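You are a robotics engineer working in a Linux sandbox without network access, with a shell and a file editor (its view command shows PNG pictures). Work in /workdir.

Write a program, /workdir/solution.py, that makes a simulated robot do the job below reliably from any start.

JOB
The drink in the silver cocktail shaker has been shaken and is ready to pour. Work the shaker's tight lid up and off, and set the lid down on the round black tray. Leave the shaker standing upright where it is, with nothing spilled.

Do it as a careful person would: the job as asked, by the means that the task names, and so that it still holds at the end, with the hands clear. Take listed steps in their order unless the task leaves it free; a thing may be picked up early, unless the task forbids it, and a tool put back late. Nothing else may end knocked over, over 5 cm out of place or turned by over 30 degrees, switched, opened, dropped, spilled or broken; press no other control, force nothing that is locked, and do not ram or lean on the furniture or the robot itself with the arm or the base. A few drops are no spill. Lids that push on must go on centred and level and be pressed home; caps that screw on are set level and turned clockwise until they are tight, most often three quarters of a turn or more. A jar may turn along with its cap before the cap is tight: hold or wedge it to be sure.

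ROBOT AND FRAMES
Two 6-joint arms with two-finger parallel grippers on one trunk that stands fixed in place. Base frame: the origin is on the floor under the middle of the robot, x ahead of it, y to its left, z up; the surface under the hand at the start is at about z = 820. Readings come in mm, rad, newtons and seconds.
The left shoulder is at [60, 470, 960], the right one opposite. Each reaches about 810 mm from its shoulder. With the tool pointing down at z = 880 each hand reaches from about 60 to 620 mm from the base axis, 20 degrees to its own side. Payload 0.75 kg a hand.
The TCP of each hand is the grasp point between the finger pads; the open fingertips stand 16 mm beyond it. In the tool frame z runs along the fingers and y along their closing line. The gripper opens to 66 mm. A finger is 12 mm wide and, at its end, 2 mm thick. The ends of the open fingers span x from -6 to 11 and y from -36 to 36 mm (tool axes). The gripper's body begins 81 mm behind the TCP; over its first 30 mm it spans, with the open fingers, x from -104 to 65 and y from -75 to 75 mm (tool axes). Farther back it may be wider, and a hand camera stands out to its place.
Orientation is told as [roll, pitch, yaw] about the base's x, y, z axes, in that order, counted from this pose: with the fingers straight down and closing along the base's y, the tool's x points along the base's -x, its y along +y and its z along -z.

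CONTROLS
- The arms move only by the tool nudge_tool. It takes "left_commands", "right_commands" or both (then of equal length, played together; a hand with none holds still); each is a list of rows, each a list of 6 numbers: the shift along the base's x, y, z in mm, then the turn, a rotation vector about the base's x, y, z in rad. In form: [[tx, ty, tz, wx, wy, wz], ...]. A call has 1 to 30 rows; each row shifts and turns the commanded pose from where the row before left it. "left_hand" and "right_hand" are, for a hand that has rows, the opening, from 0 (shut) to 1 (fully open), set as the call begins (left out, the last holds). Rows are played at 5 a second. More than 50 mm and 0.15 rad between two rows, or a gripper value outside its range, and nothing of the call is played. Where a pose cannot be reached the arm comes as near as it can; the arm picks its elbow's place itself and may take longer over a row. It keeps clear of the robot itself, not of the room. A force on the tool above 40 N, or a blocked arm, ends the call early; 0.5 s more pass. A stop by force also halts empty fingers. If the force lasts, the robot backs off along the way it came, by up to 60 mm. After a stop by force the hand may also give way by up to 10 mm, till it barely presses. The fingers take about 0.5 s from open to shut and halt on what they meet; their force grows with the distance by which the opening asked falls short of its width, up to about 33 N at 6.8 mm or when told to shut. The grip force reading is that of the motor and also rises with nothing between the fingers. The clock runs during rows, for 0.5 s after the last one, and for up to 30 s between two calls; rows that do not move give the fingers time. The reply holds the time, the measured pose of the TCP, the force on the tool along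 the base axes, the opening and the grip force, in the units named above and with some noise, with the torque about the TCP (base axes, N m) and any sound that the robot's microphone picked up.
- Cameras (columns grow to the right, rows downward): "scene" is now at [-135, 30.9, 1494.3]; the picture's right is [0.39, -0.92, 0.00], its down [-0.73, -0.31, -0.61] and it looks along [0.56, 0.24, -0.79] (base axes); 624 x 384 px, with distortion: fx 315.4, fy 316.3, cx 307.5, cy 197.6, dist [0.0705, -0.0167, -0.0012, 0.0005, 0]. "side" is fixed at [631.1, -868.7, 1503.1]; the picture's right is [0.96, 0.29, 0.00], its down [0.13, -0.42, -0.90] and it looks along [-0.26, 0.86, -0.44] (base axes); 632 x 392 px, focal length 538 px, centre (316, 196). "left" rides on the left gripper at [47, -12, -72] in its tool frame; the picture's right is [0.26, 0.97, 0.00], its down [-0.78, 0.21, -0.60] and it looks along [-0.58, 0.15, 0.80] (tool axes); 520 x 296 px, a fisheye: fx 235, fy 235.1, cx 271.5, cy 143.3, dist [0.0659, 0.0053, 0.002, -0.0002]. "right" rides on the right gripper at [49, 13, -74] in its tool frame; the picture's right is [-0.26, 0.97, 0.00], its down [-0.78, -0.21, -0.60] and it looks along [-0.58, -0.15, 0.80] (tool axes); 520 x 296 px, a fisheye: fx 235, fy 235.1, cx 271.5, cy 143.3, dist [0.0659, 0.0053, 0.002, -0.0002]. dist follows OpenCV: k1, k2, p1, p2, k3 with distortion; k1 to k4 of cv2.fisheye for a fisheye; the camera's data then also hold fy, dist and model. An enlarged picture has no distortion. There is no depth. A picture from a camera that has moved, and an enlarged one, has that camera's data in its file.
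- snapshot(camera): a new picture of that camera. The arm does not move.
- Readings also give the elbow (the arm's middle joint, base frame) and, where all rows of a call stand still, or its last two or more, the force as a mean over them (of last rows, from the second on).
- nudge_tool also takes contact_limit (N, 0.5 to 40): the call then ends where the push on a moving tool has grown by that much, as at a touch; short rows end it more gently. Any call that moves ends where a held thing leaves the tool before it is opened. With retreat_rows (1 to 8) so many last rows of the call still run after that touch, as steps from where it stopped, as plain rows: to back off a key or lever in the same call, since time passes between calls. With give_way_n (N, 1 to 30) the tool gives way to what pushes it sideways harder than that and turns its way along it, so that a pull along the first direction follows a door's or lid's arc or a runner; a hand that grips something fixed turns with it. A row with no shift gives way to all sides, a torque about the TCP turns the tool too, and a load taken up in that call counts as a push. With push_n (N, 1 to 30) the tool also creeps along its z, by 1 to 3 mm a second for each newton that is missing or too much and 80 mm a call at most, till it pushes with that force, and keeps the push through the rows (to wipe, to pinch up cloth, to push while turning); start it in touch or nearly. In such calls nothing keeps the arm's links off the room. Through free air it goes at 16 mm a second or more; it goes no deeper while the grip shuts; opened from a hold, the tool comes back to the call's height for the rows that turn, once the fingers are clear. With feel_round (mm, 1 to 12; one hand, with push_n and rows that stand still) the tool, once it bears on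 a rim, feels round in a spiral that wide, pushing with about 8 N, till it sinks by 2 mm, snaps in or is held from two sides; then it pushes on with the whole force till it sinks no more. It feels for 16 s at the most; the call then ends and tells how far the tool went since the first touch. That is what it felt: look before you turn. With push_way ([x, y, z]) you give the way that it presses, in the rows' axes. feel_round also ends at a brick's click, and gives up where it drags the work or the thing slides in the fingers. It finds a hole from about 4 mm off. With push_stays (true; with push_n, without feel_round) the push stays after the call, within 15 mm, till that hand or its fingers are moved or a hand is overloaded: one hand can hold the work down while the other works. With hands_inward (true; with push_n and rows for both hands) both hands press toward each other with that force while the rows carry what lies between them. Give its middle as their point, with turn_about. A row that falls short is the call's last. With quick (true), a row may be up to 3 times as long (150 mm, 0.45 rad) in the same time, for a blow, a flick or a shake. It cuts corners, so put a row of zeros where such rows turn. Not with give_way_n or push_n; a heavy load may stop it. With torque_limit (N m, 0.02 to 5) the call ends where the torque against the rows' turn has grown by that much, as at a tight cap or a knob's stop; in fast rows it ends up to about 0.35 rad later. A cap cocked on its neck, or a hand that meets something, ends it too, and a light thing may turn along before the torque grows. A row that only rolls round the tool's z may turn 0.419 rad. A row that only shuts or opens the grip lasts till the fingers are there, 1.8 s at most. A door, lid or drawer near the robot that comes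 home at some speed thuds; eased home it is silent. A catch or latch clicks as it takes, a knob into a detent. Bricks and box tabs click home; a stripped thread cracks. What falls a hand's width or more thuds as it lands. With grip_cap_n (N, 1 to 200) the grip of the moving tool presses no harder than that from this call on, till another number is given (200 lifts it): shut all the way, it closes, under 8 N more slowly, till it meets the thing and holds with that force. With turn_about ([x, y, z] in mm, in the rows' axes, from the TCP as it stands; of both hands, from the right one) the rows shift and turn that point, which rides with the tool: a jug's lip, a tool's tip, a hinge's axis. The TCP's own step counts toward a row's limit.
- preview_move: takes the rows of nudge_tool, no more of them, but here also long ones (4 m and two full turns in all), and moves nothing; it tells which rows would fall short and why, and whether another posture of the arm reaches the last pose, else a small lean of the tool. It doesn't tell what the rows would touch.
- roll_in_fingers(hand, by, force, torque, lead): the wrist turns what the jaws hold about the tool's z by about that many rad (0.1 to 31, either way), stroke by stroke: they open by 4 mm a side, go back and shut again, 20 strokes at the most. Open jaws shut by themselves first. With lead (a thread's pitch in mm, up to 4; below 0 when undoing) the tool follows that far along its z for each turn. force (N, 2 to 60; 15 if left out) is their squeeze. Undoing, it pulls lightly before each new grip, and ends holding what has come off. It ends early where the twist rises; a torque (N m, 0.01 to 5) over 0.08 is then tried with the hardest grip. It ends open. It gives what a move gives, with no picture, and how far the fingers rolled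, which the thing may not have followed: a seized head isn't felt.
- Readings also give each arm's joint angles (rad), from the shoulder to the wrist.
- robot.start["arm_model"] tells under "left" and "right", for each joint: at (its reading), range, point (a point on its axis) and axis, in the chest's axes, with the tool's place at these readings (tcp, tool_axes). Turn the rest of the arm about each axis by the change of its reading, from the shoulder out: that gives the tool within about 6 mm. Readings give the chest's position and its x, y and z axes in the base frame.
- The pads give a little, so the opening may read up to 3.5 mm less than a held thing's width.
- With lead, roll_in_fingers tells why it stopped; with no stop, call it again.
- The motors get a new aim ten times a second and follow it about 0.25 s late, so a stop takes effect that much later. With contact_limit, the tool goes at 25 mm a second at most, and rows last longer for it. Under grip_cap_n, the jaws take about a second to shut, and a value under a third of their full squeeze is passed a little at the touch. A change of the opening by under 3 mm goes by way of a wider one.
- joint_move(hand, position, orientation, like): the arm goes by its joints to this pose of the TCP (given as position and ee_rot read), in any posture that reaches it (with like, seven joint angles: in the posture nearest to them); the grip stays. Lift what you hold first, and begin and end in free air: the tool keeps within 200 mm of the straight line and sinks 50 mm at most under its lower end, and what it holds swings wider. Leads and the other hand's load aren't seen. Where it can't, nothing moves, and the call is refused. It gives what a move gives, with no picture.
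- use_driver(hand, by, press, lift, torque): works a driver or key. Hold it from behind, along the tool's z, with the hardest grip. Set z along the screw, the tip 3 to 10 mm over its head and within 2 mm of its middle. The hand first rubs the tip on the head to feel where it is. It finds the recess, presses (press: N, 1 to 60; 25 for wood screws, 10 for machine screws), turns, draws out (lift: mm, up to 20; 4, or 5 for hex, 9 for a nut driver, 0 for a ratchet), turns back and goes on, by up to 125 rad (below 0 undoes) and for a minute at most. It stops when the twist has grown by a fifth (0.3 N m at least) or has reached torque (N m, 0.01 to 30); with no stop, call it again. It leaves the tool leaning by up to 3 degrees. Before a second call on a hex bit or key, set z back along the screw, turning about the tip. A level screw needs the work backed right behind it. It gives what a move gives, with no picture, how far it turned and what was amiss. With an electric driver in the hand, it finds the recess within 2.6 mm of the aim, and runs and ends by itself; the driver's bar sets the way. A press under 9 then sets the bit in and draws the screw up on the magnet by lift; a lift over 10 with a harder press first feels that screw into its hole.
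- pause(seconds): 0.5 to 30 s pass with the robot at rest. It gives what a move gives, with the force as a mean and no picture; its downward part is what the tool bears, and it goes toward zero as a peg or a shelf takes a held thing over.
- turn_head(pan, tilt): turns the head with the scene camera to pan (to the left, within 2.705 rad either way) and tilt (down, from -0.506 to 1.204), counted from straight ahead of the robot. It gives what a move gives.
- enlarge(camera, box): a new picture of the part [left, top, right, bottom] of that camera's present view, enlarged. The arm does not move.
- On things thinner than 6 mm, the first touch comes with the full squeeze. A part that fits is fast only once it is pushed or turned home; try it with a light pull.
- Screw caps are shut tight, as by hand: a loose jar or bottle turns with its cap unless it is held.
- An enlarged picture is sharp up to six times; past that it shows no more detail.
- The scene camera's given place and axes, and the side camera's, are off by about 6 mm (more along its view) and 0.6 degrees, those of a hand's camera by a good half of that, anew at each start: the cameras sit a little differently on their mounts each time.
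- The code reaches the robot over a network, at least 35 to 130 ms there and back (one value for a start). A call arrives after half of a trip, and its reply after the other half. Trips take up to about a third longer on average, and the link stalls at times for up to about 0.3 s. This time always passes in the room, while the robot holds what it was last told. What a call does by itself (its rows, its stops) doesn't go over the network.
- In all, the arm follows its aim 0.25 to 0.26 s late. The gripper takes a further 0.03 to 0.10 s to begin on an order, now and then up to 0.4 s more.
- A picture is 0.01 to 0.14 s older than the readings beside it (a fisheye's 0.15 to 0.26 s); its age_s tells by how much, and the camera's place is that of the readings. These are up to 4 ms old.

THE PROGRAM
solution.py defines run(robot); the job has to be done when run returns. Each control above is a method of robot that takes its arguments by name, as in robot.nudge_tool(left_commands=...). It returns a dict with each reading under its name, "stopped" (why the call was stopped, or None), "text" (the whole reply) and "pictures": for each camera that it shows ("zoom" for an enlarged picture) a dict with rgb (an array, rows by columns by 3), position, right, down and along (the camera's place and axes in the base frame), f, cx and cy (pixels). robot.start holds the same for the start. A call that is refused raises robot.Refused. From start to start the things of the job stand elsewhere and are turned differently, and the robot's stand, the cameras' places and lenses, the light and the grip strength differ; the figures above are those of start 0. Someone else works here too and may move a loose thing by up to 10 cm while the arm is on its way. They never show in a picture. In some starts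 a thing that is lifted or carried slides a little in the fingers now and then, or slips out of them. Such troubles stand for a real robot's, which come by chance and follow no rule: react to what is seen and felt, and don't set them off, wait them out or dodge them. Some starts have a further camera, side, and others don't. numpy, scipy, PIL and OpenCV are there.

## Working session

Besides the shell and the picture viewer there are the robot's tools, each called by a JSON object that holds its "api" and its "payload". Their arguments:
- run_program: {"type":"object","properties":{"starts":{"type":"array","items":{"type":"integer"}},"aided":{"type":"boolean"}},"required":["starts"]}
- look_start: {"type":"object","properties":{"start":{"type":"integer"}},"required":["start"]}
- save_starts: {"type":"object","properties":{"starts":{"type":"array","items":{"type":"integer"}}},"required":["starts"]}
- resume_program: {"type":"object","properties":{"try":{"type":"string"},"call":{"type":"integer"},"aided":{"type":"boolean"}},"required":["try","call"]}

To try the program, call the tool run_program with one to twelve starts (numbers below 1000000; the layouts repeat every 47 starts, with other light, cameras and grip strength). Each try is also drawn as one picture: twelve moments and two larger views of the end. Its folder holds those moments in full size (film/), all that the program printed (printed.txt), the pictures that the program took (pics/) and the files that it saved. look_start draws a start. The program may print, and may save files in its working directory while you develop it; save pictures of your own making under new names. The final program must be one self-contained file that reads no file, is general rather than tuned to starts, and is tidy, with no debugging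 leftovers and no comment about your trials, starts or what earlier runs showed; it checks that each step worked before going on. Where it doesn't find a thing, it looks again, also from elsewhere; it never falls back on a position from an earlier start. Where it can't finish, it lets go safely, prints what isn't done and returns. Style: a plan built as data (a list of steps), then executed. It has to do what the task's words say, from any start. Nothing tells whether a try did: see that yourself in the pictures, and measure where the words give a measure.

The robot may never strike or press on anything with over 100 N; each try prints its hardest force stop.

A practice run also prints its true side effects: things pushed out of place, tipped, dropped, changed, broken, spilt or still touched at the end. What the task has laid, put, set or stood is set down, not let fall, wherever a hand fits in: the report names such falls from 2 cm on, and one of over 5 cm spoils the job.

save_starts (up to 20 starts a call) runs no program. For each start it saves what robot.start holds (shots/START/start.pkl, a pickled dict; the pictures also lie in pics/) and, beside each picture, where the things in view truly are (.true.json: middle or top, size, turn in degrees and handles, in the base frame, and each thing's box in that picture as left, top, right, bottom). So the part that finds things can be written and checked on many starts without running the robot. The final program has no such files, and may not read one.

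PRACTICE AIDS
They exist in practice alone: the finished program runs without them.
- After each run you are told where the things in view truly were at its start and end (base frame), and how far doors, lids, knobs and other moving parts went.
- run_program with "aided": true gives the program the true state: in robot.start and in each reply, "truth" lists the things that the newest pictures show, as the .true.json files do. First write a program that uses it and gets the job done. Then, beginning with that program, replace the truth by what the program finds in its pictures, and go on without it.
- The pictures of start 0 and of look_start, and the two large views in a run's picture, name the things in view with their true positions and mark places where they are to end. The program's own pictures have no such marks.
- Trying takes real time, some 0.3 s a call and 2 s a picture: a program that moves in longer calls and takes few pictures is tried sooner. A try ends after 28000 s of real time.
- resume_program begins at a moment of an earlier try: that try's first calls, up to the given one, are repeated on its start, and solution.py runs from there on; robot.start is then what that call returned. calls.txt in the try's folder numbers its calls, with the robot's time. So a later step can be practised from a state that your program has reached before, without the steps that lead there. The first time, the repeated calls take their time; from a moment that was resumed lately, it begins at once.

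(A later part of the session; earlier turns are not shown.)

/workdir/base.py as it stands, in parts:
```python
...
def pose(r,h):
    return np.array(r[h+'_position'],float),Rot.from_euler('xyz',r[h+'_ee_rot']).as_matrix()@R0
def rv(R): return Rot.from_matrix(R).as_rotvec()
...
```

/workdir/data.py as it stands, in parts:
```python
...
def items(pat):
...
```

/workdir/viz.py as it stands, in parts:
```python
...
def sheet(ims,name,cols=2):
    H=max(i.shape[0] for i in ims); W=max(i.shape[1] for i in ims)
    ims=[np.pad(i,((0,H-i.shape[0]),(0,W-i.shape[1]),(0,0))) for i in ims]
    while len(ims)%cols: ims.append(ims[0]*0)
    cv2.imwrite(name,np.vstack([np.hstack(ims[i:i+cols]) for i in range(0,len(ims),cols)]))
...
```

View /workdir/pics/s.png

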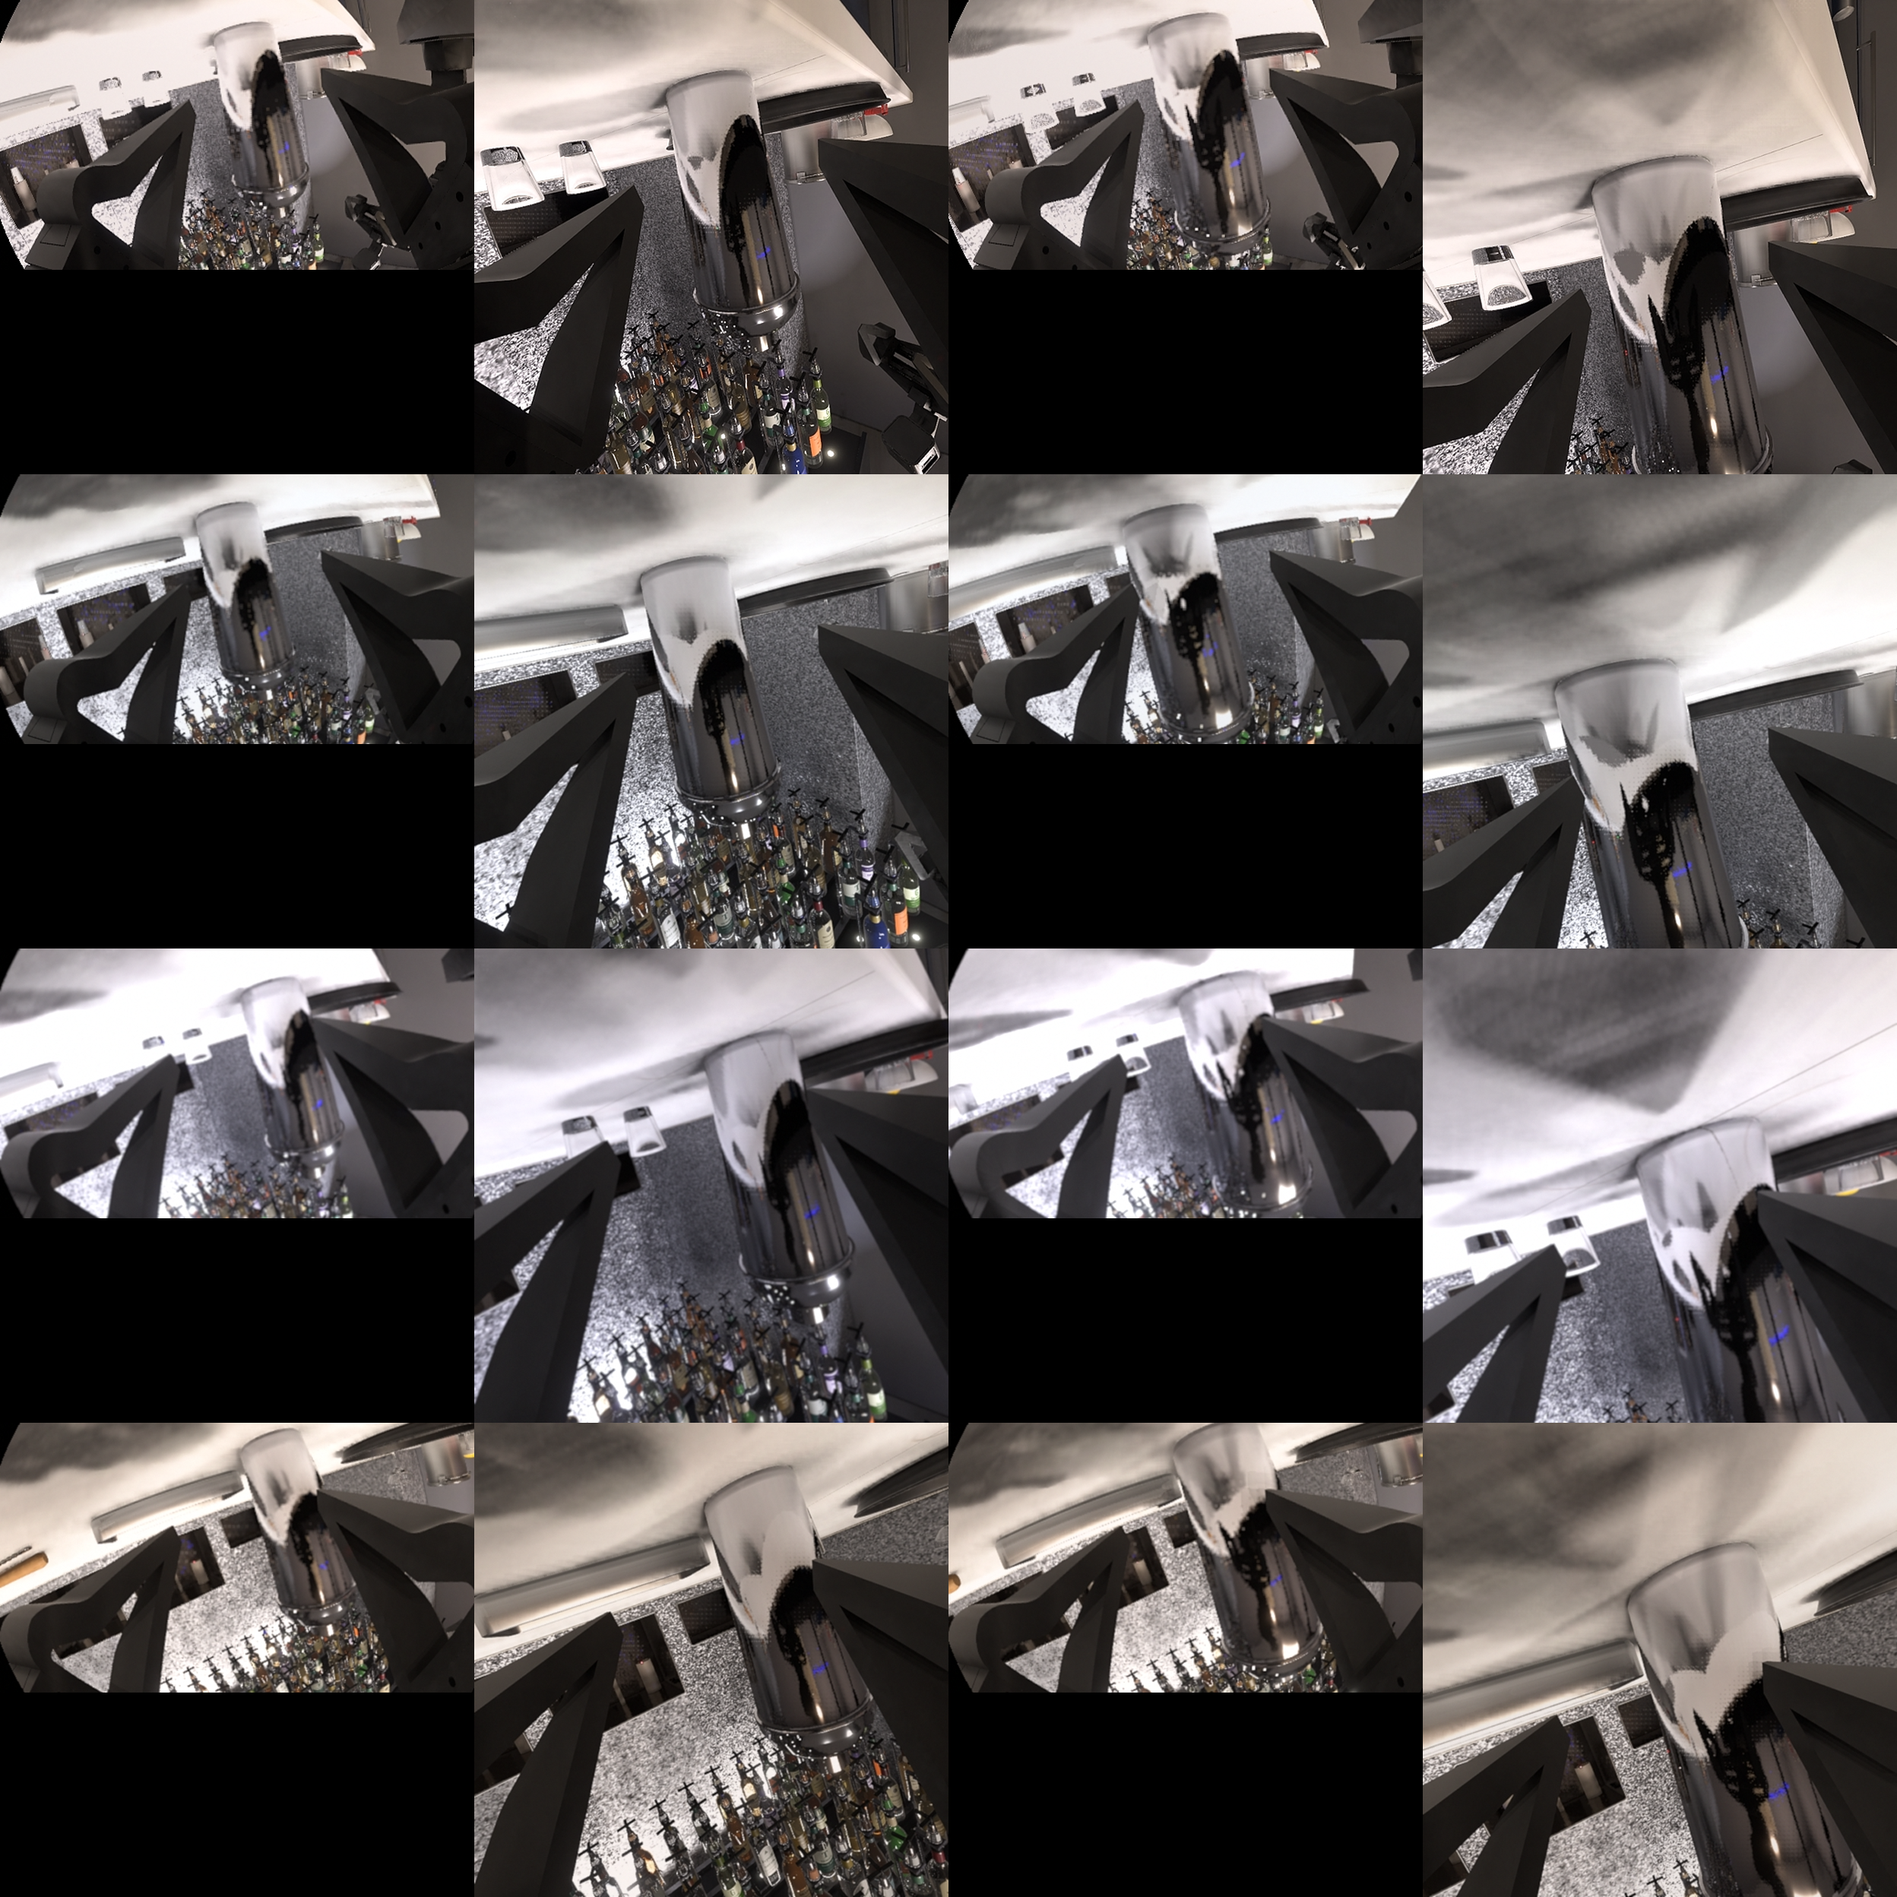

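View /workdir/pics/s2.png

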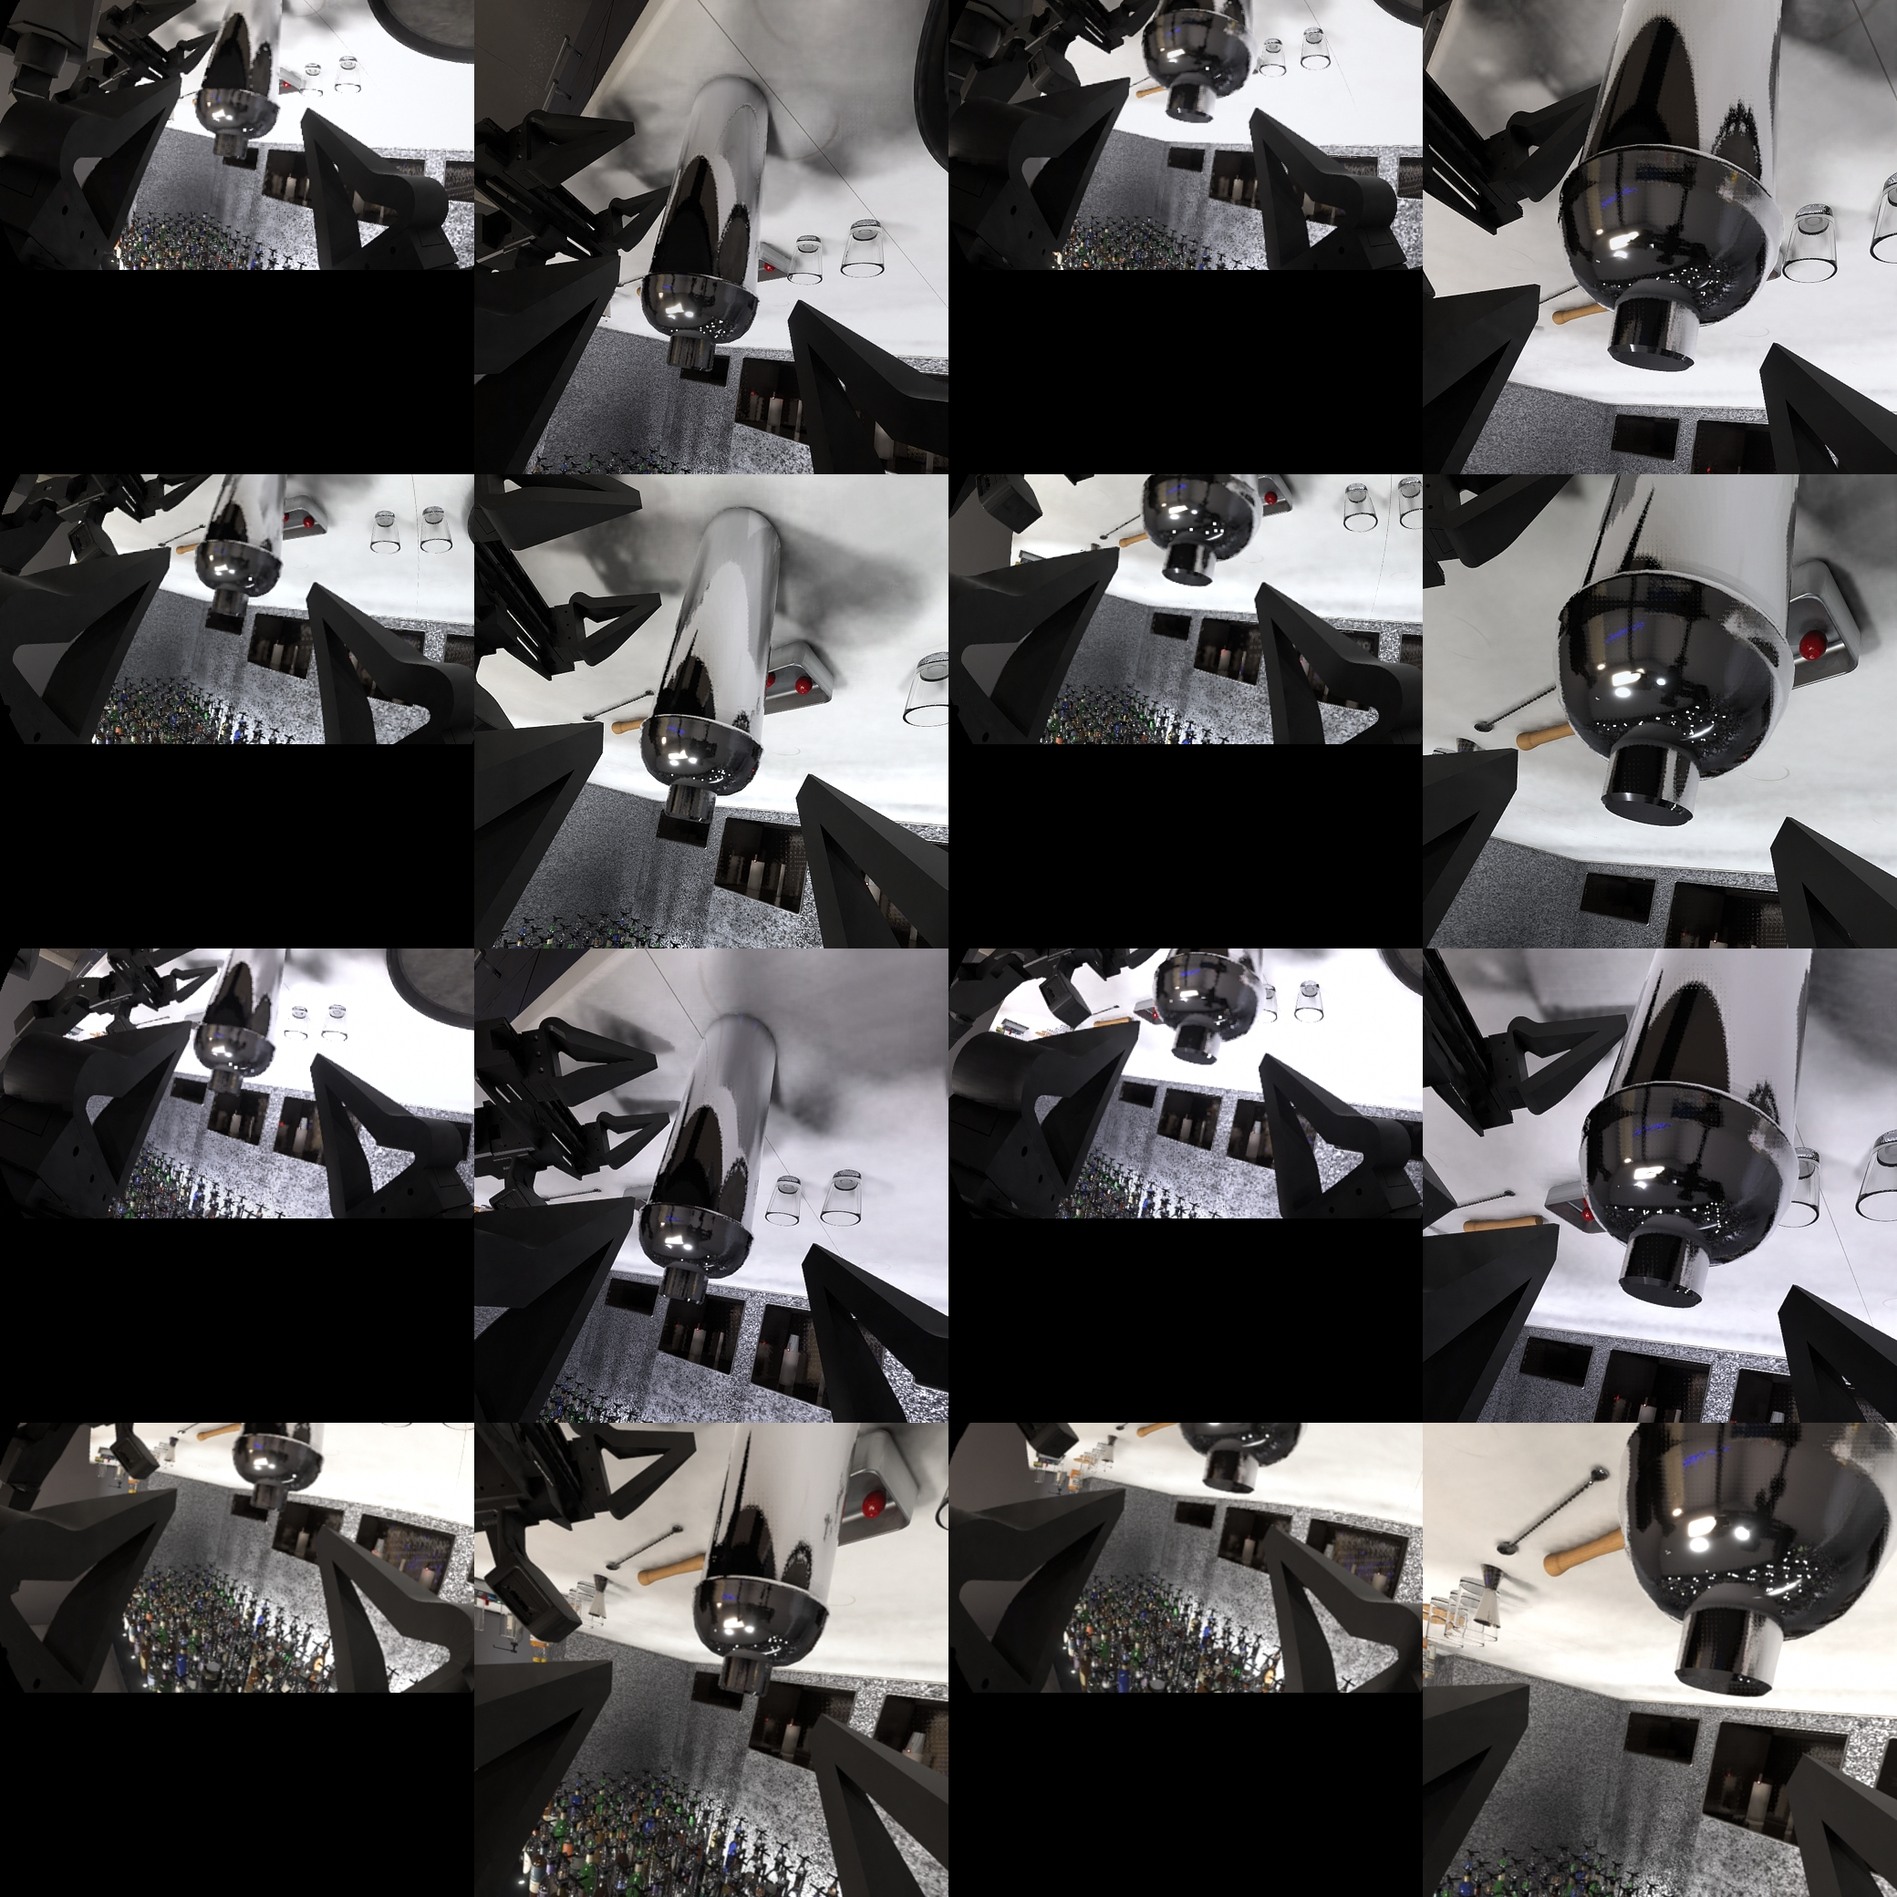

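```bash
cd /workdir; cat > vis.py <<'E'
import numpy as np, cv2
from scipy.spatial.transform import Rotation as Rot

BODY=[(1.5,30.6),(158,41.0)]
DOME=[(160,43.2),(166,42.6),(174,41),(182,38),(188,34),(192,28),(194.5,20),(195,16.5)]
KNOB=[(195,16.8),(211.5,16.8)]
RINGS=[(0.5,30.2,'foot'),(158.5,43.4,'rim'),(212,16.6,'top')]

def project(cam,P):
    d=(np.asarray(P,np.float32)-np.float32(cam['position']))@np.float32([cam['right'],cam['down'],cam['along']]).T
    z=np.maximum(d[...,2],1.)
    a,b=d[...,0]/z,d[...,1]/z
    if cam.get('model')=='radial':
        k1,k2,p1,p2,k3=cam['dist']; r2=np.minimum(a*a+b*b,3.); g=1+r2*(k1+r2*(k2+r2*k3))
        a,b=a*g+2*p1*a*b+p2*(r2+2*a*a),b*g+p1*(r2+2*b*b)+2*p2*a*b
    return np.stack([cam['cx']-.5+cam['f']*a,cam['cy']-.5+cam.get('fy',cam['f'])*b],-1).astype(np.float32)

def outline(eye,walls,rings,gap=3.):
    reach,bearing=np.hypot(*eye[:2]),np.arctan2(eye[1],eye[0])
    pts,tans=[],[]
    for wall in walls:
        wall=np.array(wall,float)
        arc=np.r_[0,np.cumsum(np.hypot(*np.diff(wall,axis=0).T))]
        s=np.linspace(0,arc[-1],400)
        at=lambda s:np.c_[np.interp(s,arc,wall[:,0]),np.interp(s,arc,wall[:,1])]
        (h,r),(dh,dr)=at(s).T,(at(s+3)-at(s-3)).T
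        c=(r-dr/np.maximum(dh,1e-3)*(h-eye[2]))/reach
        ok=abs(c)<1
        if not ok.any(): continue
        for side in (-1,1):
            a=bearing+side*np.arccos(c[ok])
            p=np.c_[r[ok]*np.cos(a),r[ok]*np.sin(a),h[ok]]
            n=np.c_[dh[ok]*np.cos(a),dh[ok]*np.sin(a),-dr[ok]]
            t=np.cross(n,p-eye); t/=np.linalg.norm(t,axis=1)[:,None]
            run=np.r_[0,np.cumsum(abs((np.diff(p,axis=0)*t[1:]).sum(1)))]
            keep=np.unique(np.searchsorted(run,np.arange(min(gap/2,run[-1]),run[-1]+1e-9,gap)))
            pts.append(p[keep]); tans.append(t[keep])
    for h,r,*_ in rings:
        a=np.linspace(0,2*np.pi,int(2*np.pi*r/gap),endpoint=False)+bearing
        pts.append(np.c_[r*np.cos(a),r*np.sin(a),h+0*a]); tans.append(np.c_[-np.sin(a),np.cos(a),0*a])
    pts,tans=np.vstack(pts),np.vstack(tans)
    solid=np.vstack(walls)
    sight=eye-pts; sight/=np.linalg.norm(sight,axis=1)[:,None]
    q=pts[:,None]+sight[:,None]*np.geomspace(2,220,40)[:,None]
    hidden=(np.hypot(q[...,0],q[...,1])<np.interp(q[...,2],solid[:,0],solid[:,1],left=0,right=0)-.8).any(1)
    return pts[~hidden],tans[~hidden]

def edge_field(rgb,mask=None,sigma=1.1):
    img=cv2.GaussianBlur(np.sqrt(rgb.astype(np.float32).mean(2)+8)*16,(0,0),sigma)
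    gx,gy=cv2.Sobel(img,-1,1,0,scale=1/8),cv2.Sobel(img,-1,0,1,scale=1/8)
    g=np.hypot(gx,gy)+1e-6
    v,u=np.indices(g.shape,np.float32)
    near=[cv2.remap(g,u+s*gx/g,v+s*gy/g,cv2.INTER_LINEAR) for s in (-1,1)]
    w=(g>=np.maximum(*near))*g*g/(g*g+1.5**2)
    if mask is not None: w*=mask
    w[:3]=w[-3:]=w[:,:3]=w[:,-3:]=0
    a=np.arctan2(gy,gx)
    return np.dstack([w*np.cos(2*a),w*np.sin(2*a),w*np.cos(4*a),w*np.sin(4*a)]).astype(np.float32)

def soften(field,s):
    return (cv2.GaussianBlur(field,(0,0),s)-.7*cv2.GaussianBlur(field,(0,0),3*s+2))*(s*2.5/1.4)

def agreement(cam,field,P,T):
    uv=project(cam,P)
    d=project(cam,P+T)-uv
    n2=(d*d).sum(-1)+1e-9
    c,s=(d[...,1]**2-d[...,0]**2)/n2,-2*d[...,0]*d[...,1]/n2
    f=cv2.remap(field,uv[...,0],uv[...,1],cv2.INTER_LINEAR,borderValue=0)
    return .6*(f[...,0]*c+f[...,1]*s)+.4*(f[...,2]*(c*c-s*s)+f[...,3]*2*c*s)

def placed(x,foot,R,pivot):
    turn=Rot.from_rotvec(np.c_[x[:,3:5],np.zeros(len(x))]).as_matrix()@R
    return foot+R@pivot+x[:,:3]-turn@pivot,turn

def fit(cam,foot,R,spread,walls,rings,pivot,mask=None,count=12000,seed=0):
    rng=np.random.default_rng(seed)
    field=edge_field(cam['rgb'],mask)
    pivot=np.array([0,0,pivot],float); spread=np.array(spread,float)
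    mm=np.linalg.norm(foot+R@pivot-cam['position'])/cam['f']
    view=(foot+R@pivot-cam['position']); view/=np.linalg.norm(view)
    x=rng.uniform(-2,2,(count,5))*spread; x[0]=0
    best=np.zeros((1,5))
    for blur,gap,keep,n in [(6,7,300,0),(5,7,200,6000),(3.5,6,100,5000),(2.5,5,60,4000),(1.8,4,30,3000),(1.3,3,10,2000),(1,2,4,800),(1,2,1,800),(.9,2,1,600)]:
        if n:
            step=rng.normal(size=(n,5))*blur*mm*[1,1,1,1/60,1/60]*rng.uniform(.15,1,(n,1))
            step[:,:3]+=view*rng.normal(size=(n,1))*blur*mm*2
            step=np.clip(step,-spread,spread)
            x=np.vstack([x,x[rng.integers(len(x),size=n)]+step])
        f0,R0=placed(best,foot,R,pivot)
        P,T=outline((cam['position']-f0[0])@R0[0],walls,rings,gap)
        soft=soften(field,blur)
        f,turn=placed(x,foot,R,pivot); turn=np.float32(turn).transpose(0,2,1)
        score=np.concatenate([agreement(cam,soft,np.float32(P)@turn[i:i+2000]+np.float32(f[i:i+2000,None]),np.float32(T)@turn[i:i+2000]).mean(1) for i in range(0,len(x),2000)])
        order=np.argsort(-score+.002*((x/(spread+1e-9))**2).sum(1))[:keep]
        x=x[order]; best=x[:1]; top=score[order[0]]
    f,turn=placed(best,foot,R,pivot)
    return f[0],turn[0],float(top)

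def show(cam,foot,R,walls,rings,k=1,txt=''):
    im=cv2.resize(np.ascontiguousarray(cam['rgb'][...,::-1]),None,fx=k,fy=k,interpolation=cv2.INTER_CUBIC)
    P,T=outline((cam['position']-foot)@R,walls,rings,4)
    for p in project(cam,P@R.T+foot):
        if abs(p).max()<5000: cv2.circle(im,tuple((((p+.5)*k-.5)*16).astype(int)),int(16*max(1,k*.7)),(0,255,0),-1,cv2.LINE_AA,4)
    cv2.putText(im,txt,(5,18),0,.55,(0,255,255),2)
    return im
E
cat > t1.py <<'E'
from vis import *; from data import *; from viz import sheet; import time,sys
np.set_printoptions(precision=1,suppress=True,linewidth=170)
W=[BODY,DOME,KNOB]; ims={'zl':[],'zr':[]}; res=[]
for d,i,t,c,S,l in items('runs/008_*'):
    if t not in ims: continue
    t0=time.time(); S0=np.r_[S,820.]
    f,R,s=fit(c,S0,np.eye(3),[15,15,13,.06,.06],W,RINGS,80 if t=='zr' else 175)
    h=30 if t=='zr' else 205
    print(d[-7:],t,f+R[:,2]*h-S0-[0,0,h],np.degrees(R[:2,2]),round(s,3),round(time.time()-t0,1),round(c['f']))
    ims[t].append(show(c,f,R,W,RINGS,.95,f'{d[-7:]} {s:.2f}')); res.append((d,t,c,f,R,s,l))
for t in ims: sheet(ims[t],f'pics/{t}.png',4)
pickle.dump(res,open('res.pkl','wb'))
E
python3 t1.py
```

```text
_start0 zr [5.8 0.3 6. ] [ 1.8 -1.7] 0.208 1.3 316
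_start0 zr [3.3 1.1 4.3] [ 1.5 -1.8] 0.178 1.1 322
_start0 zl [ 8.6 -3.   1.3] [1.4 0.9] 0.227 1.2 322
_start0 zl [ 3.7 -0.3  3.4] [-0.1  3.4] 0.157 1.1 423
_start1 zr [  8.4  -6.8 -16.4] [1.9 2.7] 0.186 1.2 316
_start1 zr [  7.7  -7.7 -12.8] [2.2 3.3] 0.196 1.2 322
_start1 zl [ -0.5 -10.4  -6.4] [-2.1 -3.7] 0.236 1.2 322
_start1 zl [-2.1 -2.7 -2.5] [-4.2 -2.1] 0.159 1.1 423
start12 zr [ 0.5 10.9 -5.1] [-0.7  2.6] 0.205 1.2 316
start12 zr [-0.5  8.  -3.7] [-1.3  2.5] 0.175 1.1 322
start12 zl [ -9.4 -13.8  -4.1] [-1.4 -4. ] 0.234 1.2 322
start12 zl [-11.   -4.1   1.2] [-4.2 -2.1] 0.148 1.1 423
start18 zr [ 21.5 -15.1 -13.8] [-0.4  3.2] 0.205 1.2 316
start18 zr [ 18.6 -14.3 -11.8] [-0.3  3. ] 0.178 1.1 322
start18 zl [ -8.2 -10.5  -0.4] [-1.9 -1. ] 0.246 1.2 322
start18 zl [-6.7 -4.2  1.8] [-3.3  1.5] 0.153 1.2 423
_start3 zr [ 15.1 -15.9  11.1] [-0.5 -2.9] 0.208 1.3 316
_start3 zr [ 10.5 -15.1   8.1] [ 1.  -2.4] 0.152 1.4 322
_start3 zl [ 2.   2.8 -7.7] [ 0.8 -1.2] 0.254 1.5 322
_start3 zl [-5.4  8.4 -1.6] [-1.4  0.9] 0.146 1.3 423
_start6 zr [-22.8   7.9  17.1] [-3.3 -1.9] 0.198 1.3 316
_start6 zr [-20.    9.2  10.9] [0.4 2.3] 0.141 1.2 322
_start6 zl [  9.9  -6.4 -10.9] [ 0.2 -2.5] 0.253 1.2 322
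_start6 zl [ 5.3 -0.  -5.8] [-1.7 -1.1] 0.182 1.1 423
_start8 zr [-15.9  13.1   6.6] [-1.9 -0.1] 0.208 1.3 316
_start8 zr [-13.4  12.5   3.9] [-0.2  2. ] 0.157 1.4 322
_start8 zl [  6.9  -4.4 -18.7] [ 1.4 -2.4] 0.235 1.5 322
_start8 zl [  0.8  -0.6 -12.7] [-0.8 -1.4] 0.166 1.3 423
_start9 zr [-23.   19.1   2.4] [-2.6  4.7] 0.179 1.3 316
_start9 zr [-21.3  15.4   2.7] [-3.8  4. ] 0.178 1.3 322
_start9 zl [ 13.7  25.  -31.2] [ 2.8 -0.8] 0.167 1.4 322
_start9 zl [ 18.   13.2 -27.4] [2.7 0.7] 0.081 1.4 423
```

View /workdir/pics/zr.png

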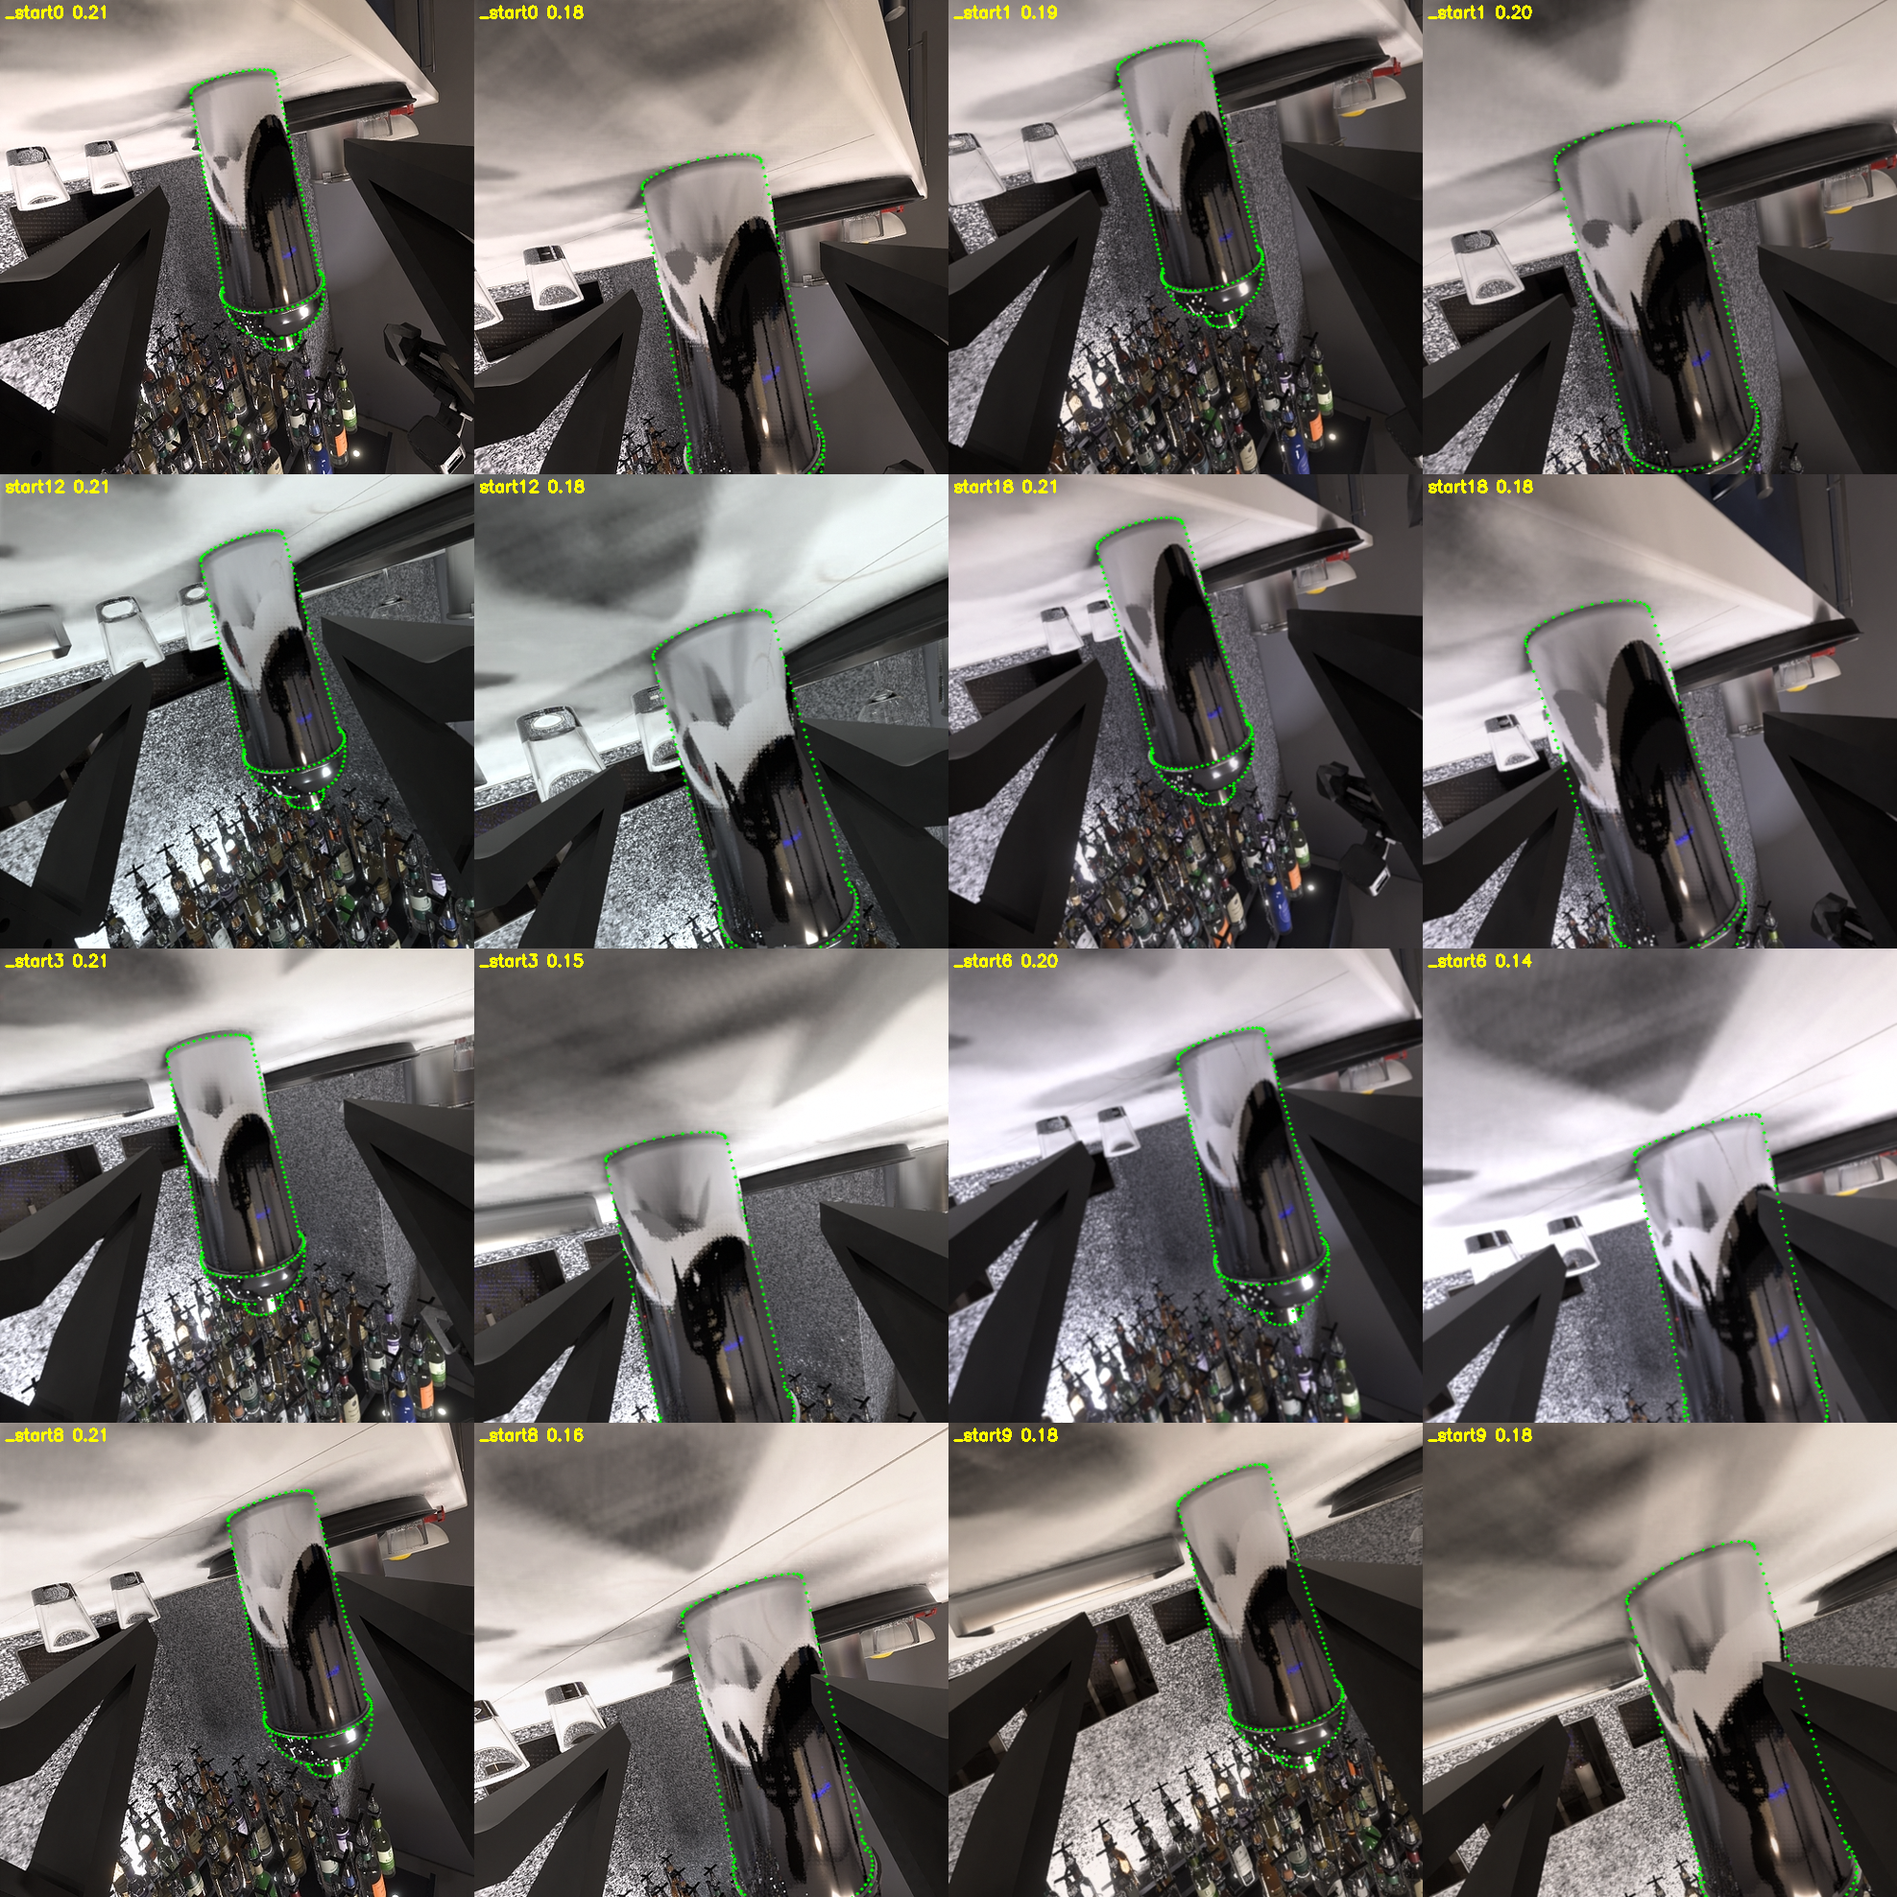

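```bash
cd /workdir; cat > t2.py <<'E'
from vis import *; from data import *; from viz import sheet; import time,sys
from scipy.optimize import minimize
np.set_printoptions(precision=1,suppress=True,linewidth=170)
res=[list(r) for r in pickle.load(open('res.pkl','rb')) if r[5]>.13]
for d,i,t,c,S,l in items('runs/008_*'):
    if t=='zoom scene' and i<10:
        f,R,s=fit(c,np.r_[S,820.],np.eye(3),[10,10,5,.01,.01],[BODY,DOME,KNOB],RINGS,150); res.append([d,t,c,f,R,s,l]); print(d,f-np.r_[S,820],s)
F=[{b:soften(edge_field(r[2]['rgb']),b) for b in (1.,2.)} for r in res]
HS=[160,165,171,177,183]; RS=[33,28,22]
p=np.array([30.6,35.8,41, 43.2,42.7,41.7,40,37.5, 188.5,192,194, 16.8, .5,30.2,158.5,43.4,16.6,195])
def model(p):
    return [[(1.5,p[0]),(80,p[1]),(p[14]-.5,p[2])],list(zip(HS,p[3:8]))+list(zip(p[8:11],RS))+[(p[10]+.6,16.5)],[(p[10]+.6,p[11]),(211.5,p[11])]],[(p[12],p[13]),(p[14],p[15]),(212.5,p[16])]
def sc(p,b):
    W,Rg=model(p); t=0
    for r,f in zip(res,F):
        c,ft,R=r[2:5]; P,T=outline((c['position']-ft)@R,W,Rg,2)
        t+=agreement(c,f[b],(P@R.T+ft)[None],(T@R.T)[None]).mean()
    return t/len(res)
rng=np.random.default_rng(0)
for it in range(7):
    b=2. if it<3 else 1.
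    for k in range(len(p)-1):
        o=[]
        ds=np.array([-1,-.4,0,.4,1])*(1.2 if it<3 else .6)
        for dd in ds:
            q=p.copy(); q[k]+=dd; o.append(sc(q,b))
        p[k]+=ds[np.argmax(o)]
    W,Rg=model(p)
    for r,f in zip(res,F):
        c,ft,R=r[2:5]; P,T=outline((c['position']-ft)@R,W,Rg,2); piv=np.array([0,0,80 if r[1]=='zr' else 175.])
        x0=np.zeros(5)
        for s in (1.5,1,.6,.3,.15):
            x=x0+rng.normal(size=(500,5))*s*[1,1,1,.012,.012]*rng.uniform(.1,1,(500,1)); x[0]=x0
            a,t=placed(x,ft,R,piv); t=t.transpose(0,2,1)
            x0=x[np.argmax(agreement(c,f[b],P@t+a[:,None],T@t).mean(1))]
        a,t=placed(x0[None],ft,R,piv); r[3],r[4]=a[0],t[0]
    print(it,round(sc(p,1.),4),p,flush=True)
print([np.round(w,1).tolist() for w in W],np.round(Rg,1).tolist())
ims=[show(r[2],r[3],r[4],W,Rg,1.8) for r in res if r[0].endswith('start3') and r[1]!='zoom scene']
sheet(ims,'pics/s.png',2)
E
time python3 t2.py
```

```text
runs/008_start0 [-7.7 -3.6  4.6] 0.2325749695301056
runs/008_start1 [-0.1 -3.3 -0.4] 0.21822361648082733
runs/008_start12 [ 6.6 -6.5 -0.7] 0.18264301121234894
runs/008_start18 [-8.7  3.6 -4.4] 0.2431800216436386
runs/008_start3 [-7.  -3.   3.1] 0.2455805093050003
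runs/008_start6 [ 2.9  6.  -8.3] 0.18994517624378204
runs/008_start8 [-5.5 -0.1  4.6] 0.19958585500717163
runs/008_start9 [6.9 0.8 0. ] 0.24031072854995728
0 0.2028 [ 31.1  35.3  41.   43.7  43.2  41.7  39.5  36.3 187.3 190.8 193.5  16.3   0.5  29.7 158.5  43.4  16.1 195. ]
1 0.2121 [ 31.6  35.3  41.   44.9  43.7  41.7  39.5  35.8 186.1 189.6 192.3  16.3   0.5  29.7 158.5  43.4  16.1 195. ]
2 0.219 [ 31.6  35.3  41.   44.9  43.7  41.7  39.5  35.3 185.6 188.4 191.8  16.3   0.5  29.7 158.5  43.4  16.1 195. ]
3 0.2357 [ 31.6  35.6  41.   44.9  43.9  41.9  39.8  35.1 185.4 188.6 191.2  16.6   0.5  29.7 158.7  43.4  16.4 195. ]
4 0.2377 [ 31.6  35.6  41.   44.9  43.9  41.7  39.8  34.9 185.1 188.6 191.   16.6   0.5  29.7 158.7  43.4  16.4 195. ]
5 0.2379 [ 31.6  35.6  41.   44.9  43.9  41.7  39.5  34.9 185.1 188.6 191.   16.6   0.5  29.7 158.7  43.4  16.4 195. ]
6 0.2382 [ 31.6  35.6  41.   44.9  43.9  41.7  39.5  34.9 185.1 188.4 191.   16.6   0.5  29.7 158.7  43.4  16.4 195. ]
[[[1.5, 31.6], [80.0, 35.6], [158.2, 41.0]], [[160.0, 44.9], [165.0, 43.9], [171.0, 41.7], [177.0, 39.5], [183.0, 34.9], [185.1, 33.0], [188.4, 28.0], [191.0, 22.0], [191.6, 16.5]], [[191.6, 16.6], [211.5, 16.6]]] [[0.5, 29.7], [158.7, 43.4], [212.5, 16.4]]
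real	2m50.186s
user	2m51.455s
sys	0m2.273s
```

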